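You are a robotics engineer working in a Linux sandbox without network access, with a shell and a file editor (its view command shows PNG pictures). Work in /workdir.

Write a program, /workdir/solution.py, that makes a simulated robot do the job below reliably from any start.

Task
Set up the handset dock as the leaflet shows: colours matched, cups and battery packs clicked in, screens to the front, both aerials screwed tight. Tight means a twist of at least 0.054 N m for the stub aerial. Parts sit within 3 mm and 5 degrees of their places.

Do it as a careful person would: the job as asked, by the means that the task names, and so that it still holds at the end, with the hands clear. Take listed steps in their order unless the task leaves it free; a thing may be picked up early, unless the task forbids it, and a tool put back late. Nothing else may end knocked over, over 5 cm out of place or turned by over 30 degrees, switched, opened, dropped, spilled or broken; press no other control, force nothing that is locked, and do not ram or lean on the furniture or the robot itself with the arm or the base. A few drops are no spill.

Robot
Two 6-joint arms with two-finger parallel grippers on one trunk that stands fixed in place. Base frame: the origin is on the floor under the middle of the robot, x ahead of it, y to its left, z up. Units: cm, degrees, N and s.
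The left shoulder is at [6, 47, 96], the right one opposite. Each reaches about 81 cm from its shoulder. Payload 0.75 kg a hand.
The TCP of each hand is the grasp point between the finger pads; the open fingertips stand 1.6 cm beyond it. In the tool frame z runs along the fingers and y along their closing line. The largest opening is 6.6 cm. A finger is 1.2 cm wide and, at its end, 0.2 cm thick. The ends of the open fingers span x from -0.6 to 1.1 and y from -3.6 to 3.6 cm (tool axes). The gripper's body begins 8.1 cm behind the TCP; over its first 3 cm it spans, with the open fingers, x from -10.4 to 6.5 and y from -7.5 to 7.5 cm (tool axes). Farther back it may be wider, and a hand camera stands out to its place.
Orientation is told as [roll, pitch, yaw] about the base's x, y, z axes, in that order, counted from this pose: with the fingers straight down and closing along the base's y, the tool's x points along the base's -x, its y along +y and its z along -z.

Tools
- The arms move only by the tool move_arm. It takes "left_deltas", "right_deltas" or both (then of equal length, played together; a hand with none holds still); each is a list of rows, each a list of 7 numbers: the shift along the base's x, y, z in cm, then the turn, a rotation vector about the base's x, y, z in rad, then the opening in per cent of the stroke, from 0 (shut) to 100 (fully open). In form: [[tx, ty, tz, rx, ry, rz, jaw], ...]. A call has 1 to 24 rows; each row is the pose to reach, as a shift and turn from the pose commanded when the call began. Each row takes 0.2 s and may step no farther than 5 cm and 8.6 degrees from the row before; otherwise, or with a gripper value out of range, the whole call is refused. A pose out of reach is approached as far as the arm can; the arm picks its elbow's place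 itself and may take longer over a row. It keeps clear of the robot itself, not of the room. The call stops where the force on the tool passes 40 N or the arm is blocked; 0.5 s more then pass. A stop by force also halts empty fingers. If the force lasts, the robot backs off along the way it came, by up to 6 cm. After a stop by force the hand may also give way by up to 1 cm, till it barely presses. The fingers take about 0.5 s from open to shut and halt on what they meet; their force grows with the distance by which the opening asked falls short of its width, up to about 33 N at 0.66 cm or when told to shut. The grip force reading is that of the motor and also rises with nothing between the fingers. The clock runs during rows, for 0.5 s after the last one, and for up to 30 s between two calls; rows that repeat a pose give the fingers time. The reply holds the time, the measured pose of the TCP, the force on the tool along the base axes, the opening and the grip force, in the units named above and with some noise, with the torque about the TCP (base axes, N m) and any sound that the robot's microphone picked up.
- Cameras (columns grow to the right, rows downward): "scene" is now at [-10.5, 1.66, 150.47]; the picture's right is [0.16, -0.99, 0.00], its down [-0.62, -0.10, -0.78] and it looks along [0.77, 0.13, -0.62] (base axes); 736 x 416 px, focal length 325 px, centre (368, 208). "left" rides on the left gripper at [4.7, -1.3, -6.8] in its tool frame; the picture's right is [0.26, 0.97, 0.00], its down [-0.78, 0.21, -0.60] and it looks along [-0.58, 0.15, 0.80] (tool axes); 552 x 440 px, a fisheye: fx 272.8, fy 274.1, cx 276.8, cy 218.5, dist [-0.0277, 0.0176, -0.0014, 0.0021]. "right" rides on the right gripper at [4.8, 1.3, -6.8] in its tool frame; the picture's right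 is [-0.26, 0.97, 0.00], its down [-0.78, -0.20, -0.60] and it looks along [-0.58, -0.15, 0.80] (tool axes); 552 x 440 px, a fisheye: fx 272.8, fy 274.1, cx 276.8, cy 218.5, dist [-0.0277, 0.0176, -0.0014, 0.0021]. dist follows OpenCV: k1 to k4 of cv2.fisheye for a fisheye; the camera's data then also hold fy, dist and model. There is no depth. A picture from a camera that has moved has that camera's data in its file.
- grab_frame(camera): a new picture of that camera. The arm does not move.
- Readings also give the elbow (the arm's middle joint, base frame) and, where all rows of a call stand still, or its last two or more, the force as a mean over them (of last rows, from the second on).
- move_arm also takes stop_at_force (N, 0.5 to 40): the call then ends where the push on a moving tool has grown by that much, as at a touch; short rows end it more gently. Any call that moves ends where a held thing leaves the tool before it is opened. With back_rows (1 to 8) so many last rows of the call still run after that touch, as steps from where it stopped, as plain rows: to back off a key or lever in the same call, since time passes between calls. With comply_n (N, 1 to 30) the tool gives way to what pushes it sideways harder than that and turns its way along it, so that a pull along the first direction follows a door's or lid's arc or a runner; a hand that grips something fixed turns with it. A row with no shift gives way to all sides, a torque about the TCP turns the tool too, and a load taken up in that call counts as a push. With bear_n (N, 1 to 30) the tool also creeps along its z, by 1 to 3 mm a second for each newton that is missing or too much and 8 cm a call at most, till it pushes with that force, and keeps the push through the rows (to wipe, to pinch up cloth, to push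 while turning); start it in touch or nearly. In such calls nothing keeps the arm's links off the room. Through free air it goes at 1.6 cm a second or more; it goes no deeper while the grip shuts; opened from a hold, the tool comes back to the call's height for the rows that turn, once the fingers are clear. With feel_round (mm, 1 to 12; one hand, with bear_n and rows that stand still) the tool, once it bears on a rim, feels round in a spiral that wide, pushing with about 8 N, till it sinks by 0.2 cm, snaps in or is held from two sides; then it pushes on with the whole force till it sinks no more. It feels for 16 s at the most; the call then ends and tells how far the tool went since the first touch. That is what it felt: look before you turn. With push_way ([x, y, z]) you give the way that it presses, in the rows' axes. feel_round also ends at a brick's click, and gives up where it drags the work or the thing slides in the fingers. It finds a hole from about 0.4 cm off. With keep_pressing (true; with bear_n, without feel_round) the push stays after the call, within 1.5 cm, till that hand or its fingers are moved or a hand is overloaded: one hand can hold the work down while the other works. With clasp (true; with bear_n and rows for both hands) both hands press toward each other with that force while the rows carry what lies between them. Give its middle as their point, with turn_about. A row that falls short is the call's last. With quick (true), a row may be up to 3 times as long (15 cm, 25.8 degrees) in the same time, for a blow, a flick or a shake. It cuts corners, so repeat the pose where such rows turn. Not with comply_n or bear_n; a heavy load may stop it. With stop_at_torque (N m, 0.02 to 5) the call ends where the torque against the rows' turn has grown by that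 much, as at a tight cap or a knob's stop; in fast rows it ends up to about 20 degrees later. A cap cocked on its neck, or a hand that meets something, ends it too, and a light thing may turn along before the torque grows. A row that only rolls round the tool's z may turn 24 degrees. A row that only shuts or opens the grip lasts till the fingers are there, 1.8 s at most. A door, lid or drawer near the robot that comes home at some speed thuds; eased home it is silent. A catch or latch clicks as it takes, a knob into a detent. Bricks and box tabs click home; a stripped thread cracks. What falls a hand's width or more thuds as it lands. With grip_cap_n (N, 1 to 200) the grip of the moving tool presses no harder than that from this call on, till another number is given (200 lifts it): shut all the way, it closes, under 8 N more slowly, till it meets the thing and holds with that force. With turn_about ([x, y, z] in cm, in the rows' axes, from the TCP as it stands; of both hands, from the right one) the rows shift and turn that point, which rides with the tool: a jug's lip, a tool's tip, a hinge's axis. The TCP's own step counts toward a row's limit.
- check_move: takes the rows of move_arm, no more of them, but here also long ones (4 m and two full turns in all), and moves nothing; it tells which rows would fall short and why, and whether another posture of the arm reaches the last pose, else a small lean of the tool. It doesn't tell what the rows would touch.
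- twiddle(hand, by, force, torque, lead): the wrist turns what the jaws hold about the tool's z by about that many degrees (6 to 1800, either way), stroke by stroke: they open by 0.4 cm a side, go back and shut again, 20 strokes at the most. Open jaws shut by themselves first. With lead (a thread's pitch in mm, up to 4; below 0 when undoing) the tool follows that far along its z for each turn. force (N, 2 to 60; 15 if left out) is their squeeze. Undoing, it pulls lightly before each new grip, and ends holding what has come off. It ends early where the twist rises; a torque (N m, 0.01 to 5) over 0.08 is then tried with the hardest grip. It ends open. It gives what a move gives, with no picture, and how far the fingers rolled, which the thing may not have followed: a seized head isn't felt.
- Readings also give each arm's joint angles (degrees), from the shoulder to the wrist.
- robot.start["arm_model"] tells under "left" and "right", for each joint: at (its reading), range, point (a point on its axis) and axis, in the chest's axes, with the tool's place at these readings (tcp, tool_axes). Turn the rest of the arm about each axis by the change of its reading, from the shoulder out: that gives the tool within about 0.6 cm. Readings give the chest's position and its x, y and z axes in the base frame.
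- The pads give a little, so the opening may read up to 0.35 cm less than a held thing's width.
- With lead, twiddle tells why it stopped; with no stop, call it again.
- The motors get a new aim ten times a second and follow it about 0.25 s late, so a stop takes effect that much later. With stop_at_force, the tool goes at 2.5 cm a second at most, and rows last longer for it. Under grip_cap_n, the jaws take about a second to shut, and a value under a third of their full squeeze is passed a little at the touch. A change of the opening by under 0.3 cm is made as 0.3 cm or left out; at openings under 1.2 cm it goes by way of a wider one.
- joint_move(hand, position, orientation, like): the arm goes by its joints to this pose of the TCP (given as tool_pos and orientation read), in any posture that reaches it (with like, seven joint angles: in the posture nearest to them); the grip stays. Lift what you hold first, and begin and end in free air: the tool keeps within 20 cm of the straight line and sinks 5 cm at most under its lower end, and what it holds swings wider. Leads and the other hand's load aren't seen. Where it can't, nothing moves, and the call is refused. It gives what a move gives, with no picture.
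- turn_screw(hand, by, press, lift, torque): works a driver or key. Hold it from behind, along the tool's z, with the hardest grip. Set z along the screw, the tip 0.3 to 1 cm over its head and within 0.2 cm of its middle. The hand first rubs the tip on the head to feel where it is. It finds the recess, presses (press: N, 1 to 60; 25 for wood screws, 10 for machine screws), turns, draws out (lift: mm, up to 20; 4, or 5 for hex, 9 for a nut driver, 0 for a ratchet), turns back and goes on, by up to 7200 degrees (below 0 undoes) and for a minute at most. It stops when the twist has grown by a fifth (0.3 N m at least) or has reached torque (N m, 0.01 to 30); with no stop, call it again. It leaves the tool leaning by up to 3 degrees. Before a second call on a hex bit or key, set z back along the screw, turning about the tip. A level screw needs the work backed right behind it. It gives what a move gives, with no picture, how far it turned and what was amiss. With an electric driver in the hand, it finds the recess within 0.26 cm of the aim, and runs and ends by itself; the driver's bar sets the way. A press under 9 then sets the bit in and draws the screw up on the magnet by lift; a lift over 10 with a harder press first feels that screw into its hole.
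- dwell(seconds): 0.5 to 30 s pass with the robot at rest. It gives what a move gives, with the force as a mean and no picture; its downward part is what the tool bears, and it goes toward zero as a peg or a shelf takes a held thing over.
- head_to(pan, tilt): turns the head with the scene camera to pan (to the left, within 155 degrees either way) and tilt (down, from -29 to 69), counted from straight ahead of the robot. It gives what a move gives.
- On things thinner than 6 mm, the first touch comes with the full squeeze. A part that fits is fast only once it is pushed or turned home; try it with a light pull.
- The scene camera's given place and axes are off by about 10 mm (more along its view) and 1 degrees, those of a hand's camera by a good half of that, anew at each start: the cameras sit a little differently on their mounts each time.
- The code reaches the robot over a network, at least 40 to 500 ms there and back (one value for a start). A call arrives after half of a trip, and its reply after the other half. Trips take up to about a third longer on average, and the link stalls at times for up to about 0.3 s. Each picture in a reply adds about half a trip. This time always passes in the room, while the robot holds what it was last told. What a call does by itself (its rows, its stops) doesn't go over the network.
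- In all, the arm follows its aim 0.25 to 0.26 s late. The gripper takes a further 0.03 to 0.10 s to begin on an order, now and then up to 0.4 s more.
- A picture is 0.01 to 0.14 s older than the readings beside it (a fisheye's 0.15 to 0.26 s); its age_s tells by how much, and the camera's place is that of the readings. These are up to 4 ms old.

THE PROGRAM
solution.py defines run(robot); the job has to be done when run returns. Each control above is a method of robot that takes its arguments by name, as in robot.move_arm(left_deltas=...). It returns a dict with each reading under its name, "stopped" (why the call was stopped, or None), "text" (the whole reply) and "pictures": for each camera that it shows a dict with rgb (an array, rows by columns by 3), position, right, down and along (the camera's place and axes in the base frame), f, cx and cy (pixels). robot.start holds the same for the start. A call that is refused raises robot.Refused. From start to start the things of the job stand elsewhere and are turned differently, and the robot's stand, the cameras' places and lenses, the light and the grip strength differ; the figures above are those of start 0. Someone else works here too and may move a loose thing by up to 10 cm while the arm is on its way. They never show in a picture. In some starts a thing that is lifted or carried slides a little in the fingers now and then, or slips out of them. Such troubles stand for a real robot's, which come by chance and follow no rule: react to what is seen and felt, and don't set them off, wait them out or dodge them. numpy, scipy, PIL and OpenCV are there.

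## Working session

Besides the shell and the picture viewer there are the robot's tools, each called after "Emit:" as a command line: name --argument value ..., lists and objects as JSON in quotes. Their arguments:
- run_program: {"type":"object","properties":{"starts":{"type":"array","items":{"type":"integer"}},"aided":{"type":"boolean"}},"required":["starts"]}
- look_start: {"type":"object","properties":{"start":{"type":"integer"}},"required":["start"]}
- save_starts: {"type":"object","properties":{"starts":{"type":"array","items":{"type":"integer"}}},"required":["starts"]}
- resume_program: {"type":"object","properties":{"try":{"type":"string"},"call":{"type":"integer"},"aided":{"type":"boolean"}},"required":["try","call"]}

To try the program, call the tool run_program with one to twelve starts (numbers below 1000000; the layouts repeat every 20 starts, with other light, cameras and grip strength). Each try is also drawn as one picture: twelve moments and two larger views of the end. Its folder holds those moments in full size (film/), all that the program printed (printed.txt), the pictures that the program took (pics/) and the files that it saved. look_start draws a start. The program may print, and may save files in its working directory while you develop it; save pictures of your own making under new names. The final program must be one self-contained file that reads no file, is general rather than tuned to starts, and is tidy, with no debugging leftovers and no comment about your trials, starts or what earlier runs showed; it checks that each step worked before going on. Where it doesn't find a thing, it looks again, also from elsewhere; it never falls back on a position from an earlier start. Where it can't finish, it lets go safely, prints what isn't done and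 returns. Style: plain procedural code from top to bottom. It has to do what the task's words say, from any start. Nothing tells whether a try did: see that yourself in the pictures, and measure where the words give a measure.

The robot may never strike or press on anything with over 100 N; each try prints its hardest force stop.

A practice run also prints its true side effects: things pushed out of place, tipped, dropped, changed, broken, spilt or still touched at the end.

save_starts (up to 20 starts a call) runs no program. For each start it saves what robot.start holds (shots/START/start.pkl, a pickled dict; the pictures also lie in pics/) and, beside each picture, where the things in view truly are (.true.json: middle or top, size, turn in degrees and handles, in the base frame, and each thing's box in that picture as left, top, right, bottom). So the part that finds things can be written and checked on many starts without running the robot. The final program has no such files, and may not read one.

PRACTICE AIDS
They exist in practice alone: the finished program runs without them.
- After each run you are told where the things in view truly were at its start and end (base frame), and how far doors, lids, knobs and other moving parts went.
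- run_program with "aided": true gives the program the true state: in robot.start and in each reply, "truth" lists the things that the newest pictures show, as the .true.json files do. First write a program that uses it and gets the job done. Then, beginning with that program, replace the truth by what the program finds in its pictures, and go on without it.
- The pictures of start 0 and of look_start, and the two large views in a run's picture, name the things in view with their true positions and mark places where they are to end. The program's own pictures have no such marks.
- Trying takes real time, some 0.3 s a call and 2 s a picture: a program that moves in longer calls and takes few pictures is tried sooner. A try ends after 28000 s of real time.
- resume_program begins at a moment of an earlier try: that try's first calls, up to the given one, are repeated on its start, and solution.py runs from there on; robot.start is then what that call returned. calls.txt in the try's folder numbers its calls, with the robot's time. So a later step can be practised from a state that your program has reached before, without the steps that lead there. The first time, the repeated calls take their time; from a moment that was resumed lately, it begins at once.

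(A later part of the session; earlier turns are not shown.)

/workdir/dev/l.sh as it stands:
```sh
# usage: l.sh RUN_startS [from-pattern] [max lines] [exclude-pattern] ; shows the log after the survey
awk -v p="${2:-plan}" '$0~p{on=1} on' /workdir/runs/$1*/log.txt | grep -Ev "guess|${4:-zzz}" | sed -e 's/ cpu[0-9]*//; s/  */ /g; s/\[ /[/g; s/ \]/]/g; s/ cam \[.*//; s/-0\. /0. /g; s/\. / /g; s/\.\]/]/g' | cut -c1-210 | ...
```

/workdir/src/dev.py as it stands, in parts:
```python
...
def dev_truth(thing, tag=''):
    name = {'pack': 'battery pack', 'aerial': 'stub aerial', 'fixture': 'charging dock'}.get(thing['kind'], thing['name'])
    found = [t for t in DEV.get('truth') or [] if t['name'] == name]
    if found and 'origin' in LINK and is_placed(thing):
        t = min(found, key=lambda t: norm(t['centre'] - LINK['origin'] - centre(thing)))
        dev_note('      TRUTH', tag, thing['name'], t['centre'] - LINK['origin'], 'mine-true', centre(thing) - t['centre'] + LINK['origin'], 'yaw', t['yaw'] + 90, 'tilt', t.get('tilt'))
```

Emit:
run_program --starts '[2]' --aided true

```text
start 2: the program ran to its end; ended at 938 s after 391 calls; force stops 0; side effects: none; picture: runs/021_start2/film.png
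truly, at the start (base frame, cm): blue handset middle [44.0, 31.5, 76.9], turned -88.0 degrees; blue stylus middle [31.2, -34.9, 81.0], turned -90.0 degrees; green handset middle [44.0, 40.0, 76.9], turned -92.0 degrees; green stylus middle [31.2, -23.9, 81.0], turned -90.0 degrees; yellow handset middle [44.0, 23.0, 76.9], turned -89.0 degrees; yellow stylus middle [31.2, -29.4, 81.0], turned -90.0 degrees; blue cup middle [48.0, -34.0, 77.7], turned -86.0 degrees; battery pack middle [29.5, 26.0, 76.5], turned -93.0 degrees; green cup middle [48.0, -23.5, 77.7], turned -93.0 degrees; battery pack middle [29.5, 18.0, 76.5], turned -88.0 degrees; yellow cup middle [39.5, -29.5, 77.7], turned -88.0 degrees; battery pack middle [29.5, 10.0, 76.5], turned -86.0 degrees; stub aerial middle [38.5, -21.5, 80.2], turned -90.0 degrees; stub aerial middle [38.5, -37.5, 80.2], turned -90.0 degrees; charging dock middle [41.5, 1.0, 77.6], turned -90.0 degrees; dock board middle [38.0, 1.0, 76.4], turned -90.0 degrees
truly, at the end (base frame, cm): blue handset middle [44.1, 31.5, 76.9], turned -88.0 degrees; blue stylus middle [31.6, -34.5, 80.9], turned -97.0 degrees; green handset middle [44.1, 40.0, 76.9], turned -92.0 degrees; green stylus middle [31.6, -23.5, 80.9], turned -97.0 degrees; yellow handset middle [44.1, 23.0, 76.9], turned -89.0 degrees; yellow stylus middle [31.6, -29.0, 80.9], turned -97.0 degrees; blue cup middle [48.0, -34.0, 77.7], turned -86.0 degrees; battery pack middle [29.6, 26.0, 76.5], turned -93.0 degrees; green cup middle [48.0, -23.5, 77.7], turned -93.0 degrees; battery pack middle [29.6, 18.0, 76.5], turned -88.0 degrees; yellow cup middle [39.5, -29.5, 77.7], turned -88.0 degrees; battery pack middle [29.6, 10.0, 76.5], turned -86.0 degrees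; stub aerial middle [45.9, -13.8, 83.4], turned 90.0 degrees; stub aerial middle [47.0, 15.8, 83.4], turned 6.0 degrees; teal t-shirt middle [32.1, -58.6, 78.7], its own corners (two of the hem, then the upper outer ends) [[32.0, -66.6, 75.2], [31.0, -59.2, 75.1], [41.4, -53.7, 75.1], [23.8, -64.0, 75.1]], the middle of its top edge [33.4, -50.2, 75.5], 19% lying open; washcloth middle [53.0, -54.8, 77.2], its own corners [[51.9, -59.6, 75.3], [59.1, -50.8, 75.3], [49.6, -52.7, 78.9], [43.7, -61.8, 75.3]], 28% lying open
```

```bash
cd /workdir; sh dev/l.sh 021_start2 "plan" 130 " fit |back|RAW $|down" | sed -e 's/mine-true/d/; s/; the commanded.*//' | cut -c1-170
```

```text
[68 157s] plan aerial 1 right total 3.15 pick 0.0 place -0.0 to [-12.5 -12 4.6] [0 0 1] grasp [0 0 5.98] dir [0 0 -1] [0 0 -1] [56 25 102 3 52 131]
[70 179s] TRUTH aerial 1 [-3 -38.5 4.6] d [0.07 0.01 0] yaw 0.0 tilt 0
[74 184s] TRUTH aerial 1 [-3 -38.5 4.6] d [0 0.03 0] yaw 0.0 tilt 0
[80 195s] TRUTH aerial 1 [-12.6 -12.2 10] d [0.02 0.08 -0.01] yaw -16.0 tilt 0
[90 208s] plan aerial 1 left total 1.18 pick 0.02 place 0.85 to [4.43 14.8 7.8] [0 0 1] grasp [-0.01 0 5.98] dir [0.35 -0.35 -0.87] [0.2 0.46 -0.87] [-49 47 61 28 87 -118
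[94 222s] TRUTH aerial 1 [-12.5 -12 4.6] d [0.01 0 0] yaw -16.0 tilt 0
[98 226s] TRUTH aerial 1 [-12.5 -12 4.6] d [-0.01 0.02 0] yaw -16.0 tilt 0
[104 237s] TRUTH aerial 1 [4.5 14.9 12.7] d [-0.09 -0.02 0.06] yaw 97.0 tilt 0
[104 237s] TRUTH dock [0 0 2] d [-0.04 -0.01 -0.02] yaw 0.0 tilt 0
[107 240s] TRUTH aerial 1 [4.5 14.8 9.3] d [-0.02 0.05 0.05] yaw 97.0 tilt 0
[107 240s] TRUTH dock [0 0 2] d [-0.03 -0.03 -0.02] yaw 0.0 tilt 0
[107 240s] TRUTH dock [0 0 2] d [0.23 -0.09 0.01] yaw 0.0 tilt 0
[107 240s] TRUTH dock [0 0 2] d [-0.07 0 -0.01] yaw 0.0 tilt 0
[107 240s] TRUTH dock [0 0 2] d [0.23 0.01 -0] yaw 0.0 tilt 0
[107 240s] TRUTH dock [0 0 2] d [0.05 -0.1 -0.01] yaw 0.0 tilt 0
[109 243s] hover [0.09 0.01 1.26] [0.1 -0.2 0.2] F [-6 7 -1] gap 1.04
[110 244s] land [0.17 -0.06 0.81] [-0.1 -0.4 -0] F [2 -3 9] gap 1.04
[111 245s] land [0.19 -0.07 0.81] [-0.1 -0.6 -0.1] F [4 -7 12] gap 1.04
[112 246s] land [0.2 -0.07 0.81] [-0.2 -0.6 -0.2] F [5 -6 12] gap 1.04
[113 246s] TRUTH aerial 1 [4.6 14.7 8.6] d [0.07 0.07 0.12] yaw 98.0 tilt 1
[113 246s] TRUTH aerial 1 [4.6 14.7 8.6] d [0.49 1.52 -1.65] yaw 98.0 tilt 1
[113 246s] TRUTH aerial 1 [4.6 14.7 8.6] d [0.13 0.28 -0.51] yaw 98.0 tilt 1
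[113 246s] TRUTH aerial 1 [4.6 14.7 8.6] d [0 0.24 0.41] yaw 98.0 tilt 1
[113 246s] TRUTH aerial 1 [4.6 14.7 8.6] d [0.2 0.77 0.42] yaw 98.0 tilt 1
[113 246s] TRUTH dock [0 0 2] d [0.17 0.03 -0] yaw 0.0 tilt 0
[113 246s] TRUTH dock [0 0 2] d [0.92 0.04 -0.01] yaw 0.0 tilt 0
[113 246s] TRUTH dock [0 0 2] d [0.27 0.2 -0.01] yaw 0.0 tilt 0
[113 246s] TRUTH dock [0 0 2] d [0.23 -0.07 -0.01] yaw 0.0 tilt 0
[113 246s] TRUTH dock [0 0 2] d [0.23 -0.03 -0.01] yaw 0.0 tilt 0
[113 246s] ON [0.17 -0.09 0.87] [-0.1 -0.5 0.1] F [5 -6 12] gap 1.04
[117 250s] TRUTH aerial 1 [4.4 14.8 9.2] d [0.07 0.01 0.16] yaw 98.0 tilt 0
[117 250s] TRUTH dock [0 0 2] d [0.16 0.01 -0] yaw 0.0 tilt 0
[117 250s] TRUTH dock [0 0 2] d [0.26 -0.71 -0.04] yaw 0.0 tilt 0
[117 250s] TRUTH dock [0 0 2] d [0.78 -0.43 -0.02] yaw 0.0 tilt 0
[117 250s] TRUTH dock [0 0 2] d [-0.03 -0.3 0.01] yaw 0.0 tilt 0
[117 250s] TRUTH dock [0 0 2] d [0 0.23 0.01] yaw 0.0 tilt 0
[118 252s] hover [-0.03 -0.08 1.15] [-0.1 0 -0.1] F [0 -1 2] gap 1.04
[119 253s] land [-0.01 0 0.51] [0 0 -0.2] F [0 -2 5] gap 1.04
[120 254s] land [-0.01 0 0.51] [0 0 -0.1] F [-5 6 5] gap 1.04
[121 255s] land [0 0 0.5] [0 -0.1 -0.1] F [2 -4 8] gap 1.04
[122 255s] TRUTH aerial 1 [4.4 14.8 8.2] d [0.17 -0.01 0.16] yaw 98.0 tilt 0
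[122 255s] TRUTH aerial 1 [4.4 14.8 8.2] d [0.33 0.31 0.2] yaw 98.0 tilt 0
[122 255s] TRUTH aerial 1 [4.4 14.8 8.2] d [0.2 2.2 -0.24] yaw 98.0 tilt 0
[122 255s] TRUTH aerial 1 [4.4 14.8 8.2] d [0.14 -0.13 -0.53] yaw 98.0 tilt 0
[122 255s] TRUTH aerial 1 [4.4 14.8 8.2] d [0.01 -1.03 0.16] yaw 98.0 tilt 0
[122 255s] TRUTH dock [0 0 2] d [0.18 0.03 -0] yaw 0.0 tilt 0
[122 255s] TRUTH dock [0 0 2] d [0.36 -0.01 -0.03] yaw 0.0 tilt 0
[122 255s] TRUTH dock [0 0 2] d [0.08 -0.1 0.01] yaw 0.0 tilt 0
[122 255s] TRUTH dock [0 0 2] d [0.34 0.04 0] yaw 0.0 tilt 0
[122 255s] TRUTH dock [0 0 2] d [0.26 -0.07 0] yaw 0.0 tilt 0
[122 255s] ON [-0.07 -0.07 0.55] [-0.2 0.1 -0.1] F [2 -4 8] gap 1.04
[122 255s] arc 25 120
[123 263s] stroke 0 True [-0.12 0.06 0 0 0 0] [0.29, 0.07, 0.06] 1.04 32.7
[125 264s] TRUTH dock [0 0 2] d [0.17 0.07 -0] yaw 0.0 tilt 0
[125 264s] TRUTH aerial 1 [4.5 14.8 8.2] d [0.01 0.11 0.11] yaw 4.0 tilt 0
[125 264s] free [-0.03 0.09 0.46] [0.3 -0.5 -95] F [3 -3 -3] gap 2.45
[125 264s] RAW [{'name': 'stub aerial', 'centre': [38.5, -21.5, 80.2], 'size': [1.6, 1.6, 9.2], 'yaw': -90.0, 'tilt': 0, 'foot_top_z': [75.6, 84.8]}]
[128 278s] stroke 1 True [-0.15 0.01 -0.1 0 0 0] [0.15, 0.11, 0.1] 1.04 15.1
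[132 294s] stroke 2 True [-0.1 0 -0.04 0 0 0] [0.16, 0.11, 0.11] 1.04 14.2
[136 309s] stroke 3 True [-0.02 -0.03 -0.03 0 0 0] [0.12, 0.02, 0.08] 1.08 15.6
[138 310s] TRUTH dock [0 0 2] d [0.15 0.09 -0] yaw 0.0 tilt 0
[138 310s] TRUTH aerial 1 [4.4 14.8 8.1] d [0.09 0.12 0.12] yaw 8.0 tilt 0
[138 310s] free [-0.01 0.07 0.38] [0.4 -0.7 -95] F [6 -6 -3] gap 2.38
[141 324s] stroke 4 True [-0.01 -0.03 -0.08 0 0 0] [0.14, 0.02, 0.14] 1.04 15.7
[145 340s] stroke 5 True [-0.1 0.02 -0.08 0 0 0.01] [0.22, 0.11, 0.08] 1.04 15.0
[149 357s] stroke 6 True [-0.02 -0.03 -0.04 0 0 0] [0.15, 0.07, 0.09] 1.04 16.2
[151 358s] TRUTH dock [0 0 2] d [0.15 0.1 -0] yaw 0.0 tilt 0
[151 358s] TRUTH aerial 1 [4.4 14.8 8] d [0.09 0.13 0.13] yaw 11.0 tilt 0
[151 358s] free [-0.01 0.07 0.29] [0.5 -0.7 -95] F [4 -5 -3] gap 2.45
[154 373s] stroke 7 True [-0.04 -0.02 -0.04 0 0 0.01] [0.18, 0.21, 0.08] 1.04 14.9
[158 389s] stroke 8 True [-0.03 -0.03 0 0 0 0] [0.15, 0.02, 0.07] 1.04 16.0
[162 405s] stroke 9 True [-0.09 0 -0.07 0 0 -0] [0.17, 0.07, 0.07] 1.04 15.4
[164 407s] TRUTH dock [0 0 2] d [0.17 0.09 -0] yaw 0.0 tilt 0
[164 407s] TRUTH aerial 1 [4.4 14.8 7.9] d [0.11 0.12 0.13] yaw 16.0 tilt 0
[164 407s] free [-0.02 0.07 0.19] [0.5 -0.6 -95] F [3 -3 -3] gap 2.45
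[167 420s] stroke 10 True [-0.11 0 -0.06 0 0 0] [0.19, 0.07, 0.09] 1.04 15.0
[171 437s] stroke 11 True [-0.1 0.01 -0.05 0 0 0] [0.21, 0.1, 0.13] 1.04 14.5
[173 438s] TRUTH dock [0 0 2] d [0.16 0.09 -0] yaw 0.0 tilt 0
[173 438s] TRUTH aerial 1 [4.4 14.8 7.8] d [0.09 0.12 0.17] yaw 138.0 tilt 0
[173 438s] free [-0.02 0.07 0.13] [0.6 -0.7 -95] F [4 -5 -3] gap 2.45
[176 449s] !! move_arm stopped in row 8 (left hand): the torque grew by the amount asked
[176 449s] stroke 12 False [-0.22 -0.02 -0.06 0 0.01 1.34] [-0.07, -0.09, -0.27] 1.04 15.1
[178 451s] TRUTH dock [0 0 2] d [0.17 0.1 -0] yaw 0.0 tilt 0
[178 451s] TRUTH dock [0 0 2] d [0.18 0.04 -0.02] yaw 0.0 tilt 0
[178 451s] TRUTH dock [0 0 2] d [0.2 0.1 -0.01] yaw 0.0 tilt 0
[178 451s] TRUTH dock [0 0 2] d [0.52 0.09 0] yaw 0.0 tilt 0
[178 451s] TRUTH dock [0 0 2] d [0.43 0.36 -0.01] yaw 0.0 tilt 0
[178 451s] TRUTH aerial 1 [4.4 14.8 7.8] d [-0.02 0.09 0.09] yaw 104.0 tilt 0
[178 451s] free [-0.03 0.08 0.05] [0.3 0 -95] F [-1 1 -0] gap 2.45
[183 461s] !! move_arm stopped in row 4 (left hand): the torque grew by the amount asked
[183 461s] stroke 13 False [-0.05 -0.44 1.12 -0.02 0 1.89] [-0.03, -0.11, -0.21] 0.94 14.5
[185 463s] TRUTH dock [0.1 0 2] d [0.11 0.06 -0.02] yaw 0.0 tilt 0
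[185 463s] TRUTH dock [0.1 0 2] d [-0.05 0.14 0.02] yaw 0.0 tilt 0
[185 463s] TRUTH dock [0.1 0 2] d [0.24 -0.15 -0.02] yaw 0.0 tilt 0
[185 463s] TRUTH dock [0.1 0 2] d [-0.24 -0.06 -0.05] yaw 0.0 tilt 0
[185 463s] TRUTH dock [0.1 0 2] d [0.59 -1.15 -0.02] yaw 0.0 tilt 0
[185 463s] TRUTH aerial 1 [4.5 14.8 7.8] d [-0.06 0.09 0.08] yaw 104.0 tilt 0
[185 463s] free [0.01 0.08 0.04] [0.1 0.2 -95] F [-3 4 -1] gap 2.34
[190 472s] !! move_arm stopped in row 6 (left hand): the torque grew by the amount asked
[190 472s] stroke 14 False [-0.28 -0.4 0.95 -0.02 0.02 1.52] [-0.07, -0.05, -0.22] 0.97 18.2
[192 474s] TRUTH dock [0.1 0 2] d [0.05 0.05 -0.02] yaw 0.0 tilt 0
[192 474s] TRUTH dock [0.1 0 2] d [0.17 -0.05 -0.03] yaw 0.0 tilt 0
[192 474s] TRUTH dock [0.1 0 2] d [0.24 -0.02 -0.03] yaw 0.0 tilt 0
[192 474s] TRUTH dock [0.1 0 2] d [0.22 0.16 0] yaw 0.0 tilt 0
[192 474s] TRUTH dock [0.1 0 2] d [0.16 -0.06 -0.03] yaw 0.0 tilt 0
[192 474s] TRUTH aerial 1 [4.6 14.8 7.8] d [-0.09 0.07 0.06] yaw 103.0 tilt 0
[192 474s] free [0.01 0.07 0.02] [0.1 0 -95] F [-2 3 -1] gap 2.38
[197 485s] !! move_arm stopped in row 10 (left hand): the torque grew by the amount asked
[197 485s] stroke 15 False [-0.44 -0.26 0.67 -0.02 0.02 1.14] [0.04, -0.03, -0.26] 0.97 17.0
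[199 487s] TRUTH dock [0.1 0 2] d [0.04 0.08 -0.02] yaw 0.0 tilt 0
[199 487s] TRUTH aerial 1 [4.6 14.8 7.8] d [-0.02 0.08 0.07] yaw 102.0 tilt 0
[199 487s] free [0.02 0.06 0.03] [0.2 -0.2 -95] F [0 1 -0] gap 2.38
[204 495s] !! move_arm stopped in row 3 (left hand): the torque grew by the amount asked
[204 495s] stroke 16 False [-0.06 -0.37 0.84 -0.01 0 1.94] [-0.05, -0.08, -0.22] 0.97 17.8
[206 497s] TRUTH dock [0.2 0 2] d [-0.02 0.07 -0.02] yaw -1.0 tilt 0
[206 497s] TRUTH dock [0.2 0 2] d [0.18 0.21 0] yaw -1.0 tilt 0
[206 497s] TRUTH dock [0.2 0 2] d [-0.04 0.05 -0.01] yaw -1.0 tilt 0
[206 497s] TRUTH dock [0.2 0 2] d [-0.16 0.12 -0.01] yaw -1.0 tilt 0
[206 497s] TRUTH dock [0.2 0 2] d [0.15 0.92 -0.04] yaw -1.0 tilt 0
[206 497s] TRUTH aerial 1 [4.7 14.8 7.8] d [-0.1 0.07 0.06] yaw 102.0 tilt 0
[206 497s] free [0.03 0.06 0.02] [0.2 0 -95] F [-5 5 -1] gap 2.38
[211 510s] stroke 17 True [-0.06 0.03 0.41 -0.01 0.03 0.02] [0.24, 0.08, 0.16] 1.01 18.6
[213 511s] TRUTH dock [0.2 0 2] d [-0.07 0.12 -0.02] yaw -1.0 tilt 0
[213 511s] TRUTH aerial 1 [4.7 14.8 7.8] d [-0.05 0.09 0.08] yaw 97.0 tilt 0
[213 511s] free [0.03 0.05 0.04] [0.3 -0.2 -95] F [5 -4 -3] gap 2.41
[217 520s] !! move_arm stopped in row 3 (left hand): the torque grew by the amount asked
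[217 520s] stroke 18 False [-0.03 -0.1 0.26 -0.02 0 2.03] [0.0, -0.05, -0.2] 1.01 33.2
[219 522s] TRUTH dock [0.2 0 2] d [0 0.09 -0.02] yaw -1.0 tilt 0
[219 522s] TRUTH dock [0.2 0 2] d [0.14 0.2 -0.02] yaw -1.0 tilt 0
[219 522s] TRUTH dock [0.2 0 2] d [-0.42 0.35 -0.03] yaw -1.0 tilt 0
```

```bash
cd /workdir; sh dev/l.sh 021_start2 "stroke 18" 95 " fit |back|RAW $|down|TRUTH dock" | sed -e 's/mine-true/d/; s/; the commanded.*//; s/move_arm stopped in//; s/(.* hand): the//' | cut -c1-120; grep -E "heard" runs/021_start2/log.txt
```

```text
[217 520s] stroke 18 False [-0.03 -0.1 0.26 -0.02 0 2.03] [0.0, -0.05, -0.2] 1.01 33.2
[219 522s] TRUTH dock [0.2 0 2] d [0 0.09 -0.02] yaw -1.0 tilt 0
[219 522s] TRUTH dock [0.2 0 2] d [0.14 0.2 -0.02] yaw -1.0 tilt 0
[219 522s] TRUTH dock [0.2 0 2] d [-0.42 0.35 -0.03] yaw -1.0 tilt 0
[219 522s] TRUTH dock [0.2 0 2] d [0.06 -0.13 -0.05] yaw -1.0 tilt 0
[219 522s] TRUTH dock [0.2 0 2] d [-0.15 0.08 -0] yaw -1.0 tilt 0
[219 522s] TRUTH aerial 1 [4.8 14.8 7.8] d [-0.13 0.08 0.07] yaw 102.0 tilt 0
[219 522s] free [0.03 0.06 0.03] [0.1 0.1 -95] F [-3 3 -1] gap 2.38
[224 535s] stroke 19 True [-0.19 0.1 0.37 0 0.03 0.03] [0.25, -0.02, 0.19] 0.97 32.8
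[226 536s] TRUTH dock [0.2 0 2] d [-0.03 0.14 -0.02] yaw -1.0 tilt 0
[226 536s] TRUTH aerial 1 [4.8 14.8 7.8] d [-0.05 0.08 0.09] yaw 97.0 tilt 0
[226 536s] free [0.02 0.05 0.05] [0.1 -0.1 -95] F [4 -4 -3] gap 2.38
[229 549s] stroke 20 True [-0.31 0.13 0.23 0 0.03 0.02] [0.26, 0.03, 0.16] 1.01 33.1
[231 550s] TRUTH dock [0.2 0 2] d [-0.01 0.14 -0.02] yaw -1.0 tilt 0
[231 550s] TRUTH aerial 1 [4.8 14.8 7.8] d [-0.05 0.08 0.1] yaw 97.0 tilt 0
[231 550s] free [0.01 0.05 0.06] [0.2 -0.2 -95] F [6 -6 -3] gap 2.38
[236 564s] stroke 21 True [-0.29 0.17 0.15 0 0.03 0.01] [0.23, 0.03, 0.14] 1.01 33.4
[238 565s] TRUTH dock [0.2 0.1 2] d [0.01 0.04 -0.02] yaw -1.0 tilt 0
[238 565s] TRUTH aerial 1 [4.8 14.8 7.8] d [-0.05 0.1 0.12] yaw 97.0 tilt 0
[238 565s] free [0 0.06 0.08] [0.3 -0.3 -95] F [6 -6 -3] gap 2.41
[247 580s] plan aerial 2 right total 0.96 pick 0.01 place 0.84 to [4.48 -14.71 7.78] [0 0 1] grasp [-0.01 0 5.98] dir [0
[251 591s] TRUTH aerial 2 [-3 -22.5 4.6] d [0.1 0.02 0] yaw 0.0 tilt 0
[255 595s] TRUTH aerial 2 [-3 -22.5 4.6] d [-0.01 0.04 0] yaw 0.0 tilt 0
[263 610s] TRUTH aerial 2 [4.4 -14.6 13.1] d [0.04 0 -0.07] yaw 180.0 tilt 1
[263 610s] TRUTH dock [0.6 0.1 2] d [-0.19 0.01 -0.02] yaw -2.0 tilt 0
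[263 610s] TRUTH dock [0.6 0.1 2] d [-0.19 0.18 -0.03] yaw -2.0 tilt 0
[263 610s] TRUTH dock [0.6 0.1 2] d [-0.21 0.24 -0.02] yaw -2.0 tilt 0
[263 610s] TRUTH dock [0.6 0.1 2] d [-0.26 0.18 -0.04] yaw -2.0 tilt 0
[263 610s] TRUTH dock [0.6 0.1 2] d [-0.07 0.17 -0.01] yaw -2.0 tilt 0
[267 615s] TRUTH aerial 2 [4.6 -14.9 9.5] d [0.06 0.18 0.07] yaw 180.0 tilt 1
[267 615s] TRUTH dock [0.6 0.1 2] d [-0.06 0.18 -0.01] yaw -2.0 tilt 0
[267 615s] TRUTH dock [0.6 0.1 2] d [-0.28 0.17 -0.03] yaw -2.0 tilt 0
[267 615s] TRUTH dock [0.6 0.1 2] d [0.17 0.34 -0.03] yaw -2.0 tilt 0
[267 615s] TRUTH dock [0.6 0.1 2] d [0.02 0.1 -0.01] yaw -2.0 tilt 0
[267 615s] TRUTH dock [0.6 0.1 2] d [-0.07 0.33 -0.02] yaw -2.0 tilt 0
[268 617s] hover [0.03 0.06 1.18] [-0.1 0 0] F [10 7 -1] gap 1.01
[269 618s] land [-0.03 0.01 0.49] [-0.1 0 0] F [3 3 6] gap 1.01
[270 620s] land [-0.02 0.03 0.48] [0 0 -0] F [8 6 10] gap 1.01
[271 621s] land [-0.02 0.03 0.48] [0 0 -0] F [7 5 10] gap 1.01
[272 621s] TRUTH aerial 2 [4.4 -14.8 8.2] d [0.1 0.12 0.09] yaw 181.0 tilt 0
[272 621s] TRUTH dock [0.6 0.1 2] d [-0.06 0.19 -0.01] yaw -2.0 tilt 0
[272 621s] TRUTH dock [0.6 0.1 2] d [0.05 0.32 -0.04] yaw -2.0 tilt 0
[272 621s] TRUTH dock [0.6 0.1 2] d [-0.03 0.24 -0.01] yaw -2.0 tilt 0
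[272 621s] TRUTH dock [0.6 0.1 2] d [-0.1 0.34 -0] yaw -2.0 tilt 0
[272 621s] TRUTH dock [0.6 0.1 2] d [0.58 0.09 0.01] yaw -2.0 tilt 0
[272 621s] ON [-0.02 0.02 0.52] [-0.2 0.5 -0] F [7 5 10] gap 1.01
[272 621s] arc 25 120
[273 628s] stroke 0 True [-0.1 0.02 0 0 0 0] [-0.05, 0.27, 0.12] 1.04 33.6
[275 630s] TRUTH dock [0.6 0.1 2] d [-0.08 0.21 -0.01] yaw -2.0 tilt 0
[275 630s] TRUTH aerial 2 [4.4 -14.8 8.2] d [-0.03 0.13 0.01] yaw 88.0 tilt 0
[275 630s] free [0 0.12 0.44] [0.4 0.3 -94.8] F [8 5 -1] gap 2.45
[275 630s] RAW [{'name': 'stub aerial', 'centre': [45.9, -13.8, 83.8], 'size': [1.6, 1.6, 9.2], 'yaw': -2.0, 'tilt': 0, 
[278 645s] stroke 1 True [-0.1 0.08 -0.1 0 -0.01 0.01] [0.01, 0.15, 0.11] 1.04 15.0
[282 660s] stroke 2 True [-0.07 0.05 -0.14 0 0 0.01] [0.02, 0.14, 0.12] 1.04 15.6
[286 676s] stroke 3 True [-0.08 0.02 -0.1 0 0 0.01] [-0.15, 0.11, 0.13] 1.04 15.8
[288 677s] TRUTH dock [0.6 0.1 2] d [-0.09 0.22 -0.01] yaw -2.0 tilt 0
[288 677s] TRUTH dock [0.6 0.1 2] d [0.28 0.11 -0.01] yaw -2.0 tilt 0
[288 677s] TRUTH dock [0.6 0.1 2] d [-0.67 0.25 -0.01] yaw -2.0 tilt 0
[288 677s] TRUTH dock [0.6 0.1 2] d [-0.32 0.25 -0.01] yaw -2.0 tilt 0
[288 677s] TRUTH dock [0.6 0.1 2] d [-0.24 0.19 0.01] yaw -2.0 tilt 0
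[288 677s] TRUTH aerial 2 [4.4 -14.8 8.1] d [-0.16 0.12 0.03] yaw 91.0 tilt 0
[288 677s] free [0 0.11 0.32] [0.3 0.3 -94.8] F [6 4 -2] gap 2.38
[291 690s] stroke 4 True [-0.07 0.02 -0.1 0 0 0.01] [-0.01, 0.21, 0.14] 1.04 16.1
[295 706s] stroke 5 True [-0.06 0.02 -0.16 0 0 0.01] [0.01, 0.19, 0.15] 1.04 14.4
[299 721s] stroke 6 True [-0.07 0.06 -0.09 0 0 0.01] [-0.01, 0.18, 0.11] 1.04 15.0
[301 722s] TRUTH dock [0.6 0.1 2] d [-0.22 0.19 0.01] yaw -2.0 tilt 0
[301 722s] TRUTH aerial 2 [4.4 -14.8 8] d [-0.13 0.11 0.04] yaw 95.0 tilt 0
[301 722s] free [0 0.11 0.23] [0.4 0.4 -94.8] F [4 3 -2] gap 2.34
[304 737s] stroke 7 True [-0.1 0.02 -0.12 0 0 0.01] [0.02, 0.17, 0.11] 1.04 16.2
[308 752s] stroke 8 True [-0.1 0.07 -0.13 0 0 0.01] [0.02, 0.11, 0.1] 1.04 14.8
[312 767s] stroke 9 True [-0.09 0.04 -0.12 0 0 0.01] [-0.02, 0.11, 0.09] 1.04 14.7
[314 768s] TRUTH dock [0.6 0.1 2] d [-0.23 0.21 0.01] yaw -2.0 tilt 0
[314 768s] TRUTH dock [0.6 0.1 2] d [-0.41 0.2 -0.02] yaw -2.0 tilt 0
[314 768s] TRUTH dock [0.6 0.1 2] d [-0.74 0.2 0.03] yaw -2.0 tilt 0
[314 768s] TRUTH dock [0.6 0.1 2] d [-0.28 0.27 0.01] yaw -2.0 tilt 0
[314 768s] TRUTH dock [0.6 0.1 2] d [-0.32 0.17 0.02] yaw -2.0 tilt 0
[314 768s] TRUTH aerial 2 [4.4 -14.8 7.9] d [-0.18 0.2 0.05] yaw 99.0 tilt 0
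[314 768s] free [0 0.11 0.13] [0.4 0.4 -94.8] F [9 6 -2] gap 2.45
[317 782s] stroke 10 True [-0.1 -0.02 -0.14 0 0 0.01] [0.02, 0.18, 0.13] 1.04 15.1
[321 797s] stroke 11 True [-0.1 -0.05 -0.11 0 0 0.01] [0.01, 0.21, 0.1] 1.04 15.8
[323 798s] TRUTH dock [0.6 0.1 2] d [-0.27 0.26 0.01] yaw -2.0 tilt 0
[323 798s] TRUTH dock [0.6 0.1 2] d [-0.23 0.1 -0.01] yaw -2.0 tilt 0
[323 798s] TRUTH dock [0.6 0.1 2] d [-0.03 0.33 -0.01] yaw -2.0 tilt 0
[323 798s] TRUTH dock [0.6 0.1 2] d [-0.21 0.33 0.04] yaw -2.0 tilt 0
[323 798s] TRUTH dock [0.6 0.1 2] d [-0.32 0.1 0.02] yaw -2.0 tilt 0
[323 798s] TRUTH aerial 2 [4.4 -14.8 7.8] d [0.03 0.23 0.04] yaw 223.0 tilt 0
[323 798s] free [0 0.1 0.08] [0.4 0.2 -94.8] F [4 2 -2] gap 2.45
[326 810s] !!  row 9  torque grew by the amount asked
[326 810s] stroke 12 False [-0.2 -0.08 -0.19 0 0 1.29] [0.14, -0.16, -0.15] 1.04 13.0
[328 811s] TRUTH dock [0.6 0.1 2] d [-0.01 0.32 -0.01] yaw -2.0 tilt 0
[328 811s] TRUTH dock [0.6 0.1 2] d [0.17 0.34 0.04] yaw -2.0 tilt 0
[328 811s] TRUTH dock [0.6 0.1 2] d [0.52 0.39 -0.07] yaw -2.0 tilt 0
[328 811s] TRUTH dock [0.6 0.1 2] d [0.18 0.85 -0] yaw -2.0 tilt 0
[328 811s] TRUTH dock [0.6 0.1 2] d [0 0.27 -0.03] yaw -2.0 tilt 0
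[328 811s] TRUTH aerial 2 [4.4 -14.8 7.8] d [0.05 0.23 -0.01] yaw 191.0 tilt 0
```

```bash
cd /workdir && ls && wc -l src/*.py && cat dev/mk.sh && cat src/a_base.py src/dev.py
```

```text
dev
keep
pics
runs
shots
solution.py
src
start0
summ.py
   160 src/a_base.py
   211 src/b_shapes.py
   441 src/c_vision.py
   394 src/d_motion.py
    95 src/dev.py
   139 src/e_a_plan.py
   166 src/e_b_handle.py
    80 src/e_bb_seat.py
    56 src/e_c_job.py
   139 src/x_2.py
   226 src/x_3.py
    38 src/x_cups.py
    15 src/x_shots.py
    29 src/x_step.py
  2189 total
# usage: mk.sh [job file] ; "final" strips the DEV lines
cd /workdir/src
if [ "$1" = final ]; then cat a_base.py b_shapes.py c_vision.py d_motion.py e_*.py | grep -v '# DEV$' > ../solution.py
else cat a_base.py dev.py b_shapes.py c_vision.py d_motion.py e_*.py $1 > ../solution.py; fi
cd ..; python3 -c "import solution" && wc -l solution.py
"""Sets up the handset dock as its leaflet shows.

The dock is found with the scene camera and then serves to calibrate both arms and their
cameras. All poses are told in the frame in which the dock stood at first: the origin on the
board under its middle, x to its back, y to bay A, z up. Lengths are in cm, angles in rad.
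"""
import cv2
import numpy as np
from scipy.linalg import block_diag
from scipy.optimize import least_squares
from scipy.spatial import ConvexHull
from scipy.spatial.transform import Rotation

HANDS = ("left", "right")
X, Y, Z = np.eye(3)
RANDOM = np.random.default_rng(1)
LINK = {}      # the robot and its last readings
ARM = {}       # for each hand: calibration, commanded joints and opening
THINGS = {}    # every thing by its name: its shape and where it is
cv2.setNumThreads(1)


# ---------------------------------------------------------------- frames

def frame(axes=np.eye(3), place=(0, 0, 0)):
    axes, place = np.asarray(axes, float), np.asarray(place, float)
    pose = np.zeros(np.broadcast_shapes(axes.shape[:-2], place.shape[:-1]) + (4, 4))
    pose[..., :3, :3], pose[..., :3, 3], pose[..., 3, 3] = axes, place, 1
    return pose


def shift(*place):
    return frame(place=place)


def rot(vector):
    vector = np.asarray(vector, float)
    return Rotation.from_rotvec(vector.reshape(-1, 3)).as_matrix().reshape(vector.shape + (3,))


def turn(axis, degrees):
    return frame(rot(np.multiply.outer(np.radians(degrees), axis)))


def inv(pose):
    back = np.swapaxes(pose[..., :3, :3], -1, -2)
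    return frame(back, -(back @ pose[..., :3, 3:])[..., 0])


def apply(pose, points):
    points = np.asarray(points, float)
    if points.ndim == 1:
        return pose[..., :3, :3] @ points + pose[..., :3, 3]
    return points @ np.swapaxes(pose[..., :3, :3], -1, -2) + pose[..., None, :3, 3]


def moved(pose, step, pivot):
    """The pose shifted by step[:3] and turned by the vector step[3:] about the pivot."""
    step = np.asarray(step, float)
    axes = rot(step[..., 3:])
    return frame(axes, step[..., :3] + pivot - (axes @ np.asarray(pivot, float)[..., None])[..., 0]) @ pose


def lifted(pose, height):
    return frame(place=np.multiply.outer(height, Z)) @ pose


def between(first, second, point=(0, 0, 0)):
    """The shift of a point that rides on the pose, and the turn, from the first pose to the second."""
    swing = Rotation.from_matrix(second[:3, :3] @ first[:3, :3].T).as_rotvec()
    return np.r_[apply(second, point) - apply(first, point), swing]


def norm(vector):
    return np.linalg.norm(vector, axis=-1)


def unit(vector):
    return vector / (norm(vector)[..., None] + 1e-12)


def grid(*axes):
    return np.stack(np.meshgrid(*axes, indexing="ij"), -1).reshape(-1, len(axes))


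# ---------------------------------------------------------------- the arms

SHOULDER = {"left": shift(6, 47, 96), "right": shift(6, -47, 96)}
JOINT_SIGNS = {"left": np.array([-1, 1, 1, -1, 1, -1]), "right": np.ones(6)}
UPPER_ARM, FOREARM, HAND_LENGTH = np.array([5.955, 0, 30]), 30.0, 19.98
STRAIGHT_DOWN = np.diag([-1.0, 1, -1])
MOUNT = {"left": frame(rot([-0.5435, -0.4187, 1.2644]), [4.667, -1.242, -6.841]),
         "right": frame(rot([-0.4479, -0.5825, 1.7594]), [4.674, 1.295, -6.809])}
STIFFNESS = np.array([55, 220, 220, 48, 60, 24])               # N m / rad
PLAY = np.radians([0.26, 0.7, 0.33, 0.1, 0.08, 0.18])          # how far each joint trails its aim
SAG = np.radians([0, 0.022, 0.017, 0.029, 0.02, 0])            # how far it sags for each cm of lever
CLOSE_ENOUGH = np.radians([0.05, 0.08, 0.08, 0.15, 0.12, 0.2])
PARKED = np.radians([0, -22, 103, 0, 80, 0])
WIDEST = 6.6
PAD = np.array([0.2, 0, 1.0])                                  # where the pads bear, in tool axes
FINGER = np.array([[1.68, 0.43, 0.03, 0.5], [-1, 1.33, 0.28, 1.45], [-3, 2.0, 0.47, 2.3],
                   [-5, 2.68, 0.66, 3.9], [-8.1, 2.68, 0.3, 3.9]])   # z, half width, inner and outer face


def links(joints):
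    """Elbow, wrist and tool pose as seen from the shoulder."""
    def about(axis, k):
        return rot(joints[..., k, None] * axis)
    axes = about(Z, 0) @ about(Y, 1)
    elbow = axes @ UPPER_ARM
    axes = axes @ about(Y, 2)
    wrist = elbow + FOREARM * axes[..., 2]
    axes = axes @ about(Z, 3) @ about(Y, 4) @ about(Z, 5)
    return elbow, wrist, frame(axes, wrist + HAND_LENGTH * axes[..., 2])


def solve_joints(pose):
    """Joint angles for a tool pose as seen from the shoulder; nan where it is out of reach."""
    wrist = pose[..., :3, 3] - HAND_LENGTH * pose[..., :3, 2]
    upper, kink = norm(UPPER_ARM), np.arctan2(UPPER_ARM[0], UPPER_ARM[2])
    cosine = (norm(wrist) ** 2 - upper ** 2 - FOREARM ** 2) / (2 * upper * FOREARM)
    bend = np.arccos(np.clip(cosine, -1, 1))
    waist = np.arctan2(wrist[..., 1], wrist[..., 0])
    lift = (np.arctan2(norm(wrist[..., :2]), wrist[..., 2]) - kink
            - np.arctan2(FOREARM * np.sin(bend), upper + FOREARM * np.cos(bend)))
    forearm = rot(waist[..., None] * Z) @ rot((lift + bend + kink)[..., None] * Y)
    rest = np.swapaxes(forearm, -1, -2) @ pose[..., :3, :3]
    joints = np.stack([waist, lift, bend + kink, np.arctan2(rest[..., 1, 2], rest[..., 0, 2]),
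                       np.arccos(np.clip(rest[..., 2, 2], -1, 1)), np.arctan2(rest[..., 2, 1], -rest[..., 2, 0])], -1)
    return np.where(np.abs(cosine)[..., None] <= 1, joints, np.nan)


def sensed(hand):
    """The joint angles that the motors report."""
    reading = LINK["reading"]
    axes = Rotation.from_euler("xyz", reading[hand + "_orientation"], degrees=True).as_matrix() @ STRAIGHT_DOWN
    return solve_joints(inv(SHOULDER[hand]) @ frame(axes, reading[hand + "_tool_pos"]))


def tool(hand, joints=None):
    """Where the tool truly is when the motors report these joint angles."""
    joints = sensed(hand) if joints is None else joints
    return ARM[hand]["base"] @ links(joints + ARM[hand]["offset"])[2]


def joints_for(hand, pose):
    return solve_joints(inv(ARM[hand]["base"]) @ pose) - ARM[hand]["offset"]


def strain(joints, straightest=35):
    """A cost that grows towards the joints' limits and the stretched arm, and is infinite beyond."""
    angle = np.degrees(joints)
    lowest, highest = np.array([-100, -90, straightest, -165, 20, -165]), np.array([100, 66, 150, 165, 112, 165])
    room = np.minimum(angle - lowest, highest - angle)
    cost = (np.maximum(1 - room / [10, 6, 25, 25, 15, 20], 0) ** 2).sum(-1)
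    return np.where((room >= 0).all(-1), cost, np.inf)


def opening(hand):
    return LINK["reading"][hand + "_finger_gap"]


import pickle as _pk, time as _tm, os as _os
np.set_printoptions(suppress=True, linewidth=220, precision=2)
DEV = dict(n=0, calls=0, fits=0)


def dev_note(*a):
    a = [round(float(x), 2) if isinstance(x, (float, np.floating)) else x for x in a]
    open('log.txt', 'a').write(f"[{DEV['calls']} {LINK['reading']['t']:.0f}s cpu{_tm.process_time():.0f}] " + ' '.join(map(str, a)) + '\n')


def dev_state():
    return dict(ARM={h: dict(a) for h, a in ARM.items()}, things={n: {k: t[k] for k in t if k not in ('low', 'high', 'outline', 'paint', 'tint', 'is_rod', 'planes', 'owner', 'middle', 'half')} for n, t in THINGS.items()},
                link={k: v for k, v in LINK.items() if k not in ('robot', 'reading', 'pattern')}, reading={k: v for k, v in LINK['reading'].items() if k not in ('pictures', 'text', 'truth', 'arm_model')}, calls=DEV['calls'])


def dev_picture(camera, picture):
    DEV['calls'] += 1
    picture['id'] = (DEV['calls'], camera)
    _pk.dump((DEV['calls'], dev_state()), open('states.pkl', 'ab'))


def dev_fit(pictures, movable, poses, steps):
    DEV['fits'] += 1
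    _pk.dump(dict(n=DEV['fits'], pics=[(p.get('id'), p['pose']) for p in pictures], names=[t['name'] for t, _ in movable], prior=[w for _, w in movable], poses=poses, steps=steps, state=dev_state()), open('fits.pkl', 'ab'))
    dev_note('    fit', DEV['fits'], [p.get('id', (0,))[0] for p in pictures], *[f"| {t['name']} {t['support']:.2f} {t['shown']:.0f} {s[:3]} {np.degrees(s[3:]).round(1)}" for (t, _), s in zip(movable, steps)],
             'cam', steps[len(movable), :3], np.degrees(steps[len(movable), 3:]).round(1))
    if len(pictures) == 1 and pictures[0].get('id', (0,))[0] == DEV['calls'] and LINK.get('working'):
        for t, _ in movable:
            dev_truth(t)


_STD = ('tool_pos', 'orientation', 'contact_force', 'mean force', 'moment', 'finger_gap', 'finger_force', 'joint angles', 'elbow', 'joints allow')


def dev_call(name, arguments, reply):
    DEV['calls'] += 1
    odd = [l for l in reply['text'].split('\n') if l and not any(s in l for s in _STD) and not l.startswith(('t:', 'chest', 'head pan', 'truth', 'stops so far'))]
    if odd or reply['stopped']:
        dev_note('  !!', name, reply['stopped'], odd)
    h = arguments.get('hand') or ('left' if 'left_deltas' in arguments else 'right')
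    if 'aim' in ARM.get(h, {}):
        _pk.dump(dict(n=DEV['calls'], h=h, name=name, q=sensed(h), tool=tool(h), bias=ARM[h]['bias'], before=ARM[h]['aim'], rows=arguments.get(h + '_deltas'),
                      F=reply.get(h + '_mean force', reply[h + '_contact_force']), M=reply[h + '_moment'], gap=opening(h), t=reply['t']), open('calls.pkl', 'ab'))


def dev_part(tag, hand, thing, goal, point=(0, 0, 0)):
    e = between(np.eye(4), inv(goal) @ where(thing), point)
    r = LINK['reading']
    dev_note('      ', tag, e[:3], np.degrees(e[3:]).round(1), 'F', np.round(r.get(hand + '_mean force', r[hand + '_contact_force'])), 'M', r[hand + '_moment'], 'gap', opening(hand))


def dev_resume(robot, run, calls):
    """Returns False on a fresh start."""
    if robot.start.get('t', 99) < 5:
        return False
    f = open(f'/workdir/runs/{run}/states.pkl', 'rb')
    while True:
        n, s = _pk.load(f)
        if n == calls:
            break
    add_kit()
    ARM.update(s['ARM']); LINK.update(s['link'], robot=robot, reading=s['reading']); DEV['calls'] = calls
    dev_wrap(robot)
    for n, t in s['things'].items():
        THINGS[n].update(t)
    return True


def dev_seat(tag, hand, thing, seat, point=(0, 0, 0)):
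    e = socket_error(thing, *seat(), point)
    r = LINK['reading']
    dev_note('      ', tag, e[:3], np.degrees(e[3:]).round(1), 'F', np.round(r.get(hand + '_mean force', r[hand + '_contact_force'])), 'gap', opening(hand))


def dev_wrap(robot):
    plain = robot.grab_frame

    def grab_frame(camera):
        r = plain(camera=camera)
        DEV['truth'] = r.get('truth')
        return r
    robot.grab_frame = grab_frame
    for t in robot.start.get('truth') or []:
        if t['name'] == 'charging dock' and 'origin' not in LINK:
            LINK['origin'] = np.array([t['centre'][0], t['centre'][1], 75.6])


def dev_truth(thing, tag=''):
    name = {'pack': 'battery pack', 'aerial': 'stub aerial', 'fixture': 'charging dock'}.get(thing['kind'], thing['name'])
    found = [t for t in DEV.get('truth') or [] if t['name'] == name]
    if found and 'origin' in LINK and is_placed(thing):
        t = min(found, key=lambda t: norm(t['centre'] - LINK['origin'] - centre(thing)))
        dev_note('      TRUTH', tag, thing['name'], t['centre'] - LINK['origin'], 'mine-true', centre(thing) - t['centre'] + LINK['origin'], 'yaw', t['yaw'] + 90, 'tilt', t.get('tilt'))
```

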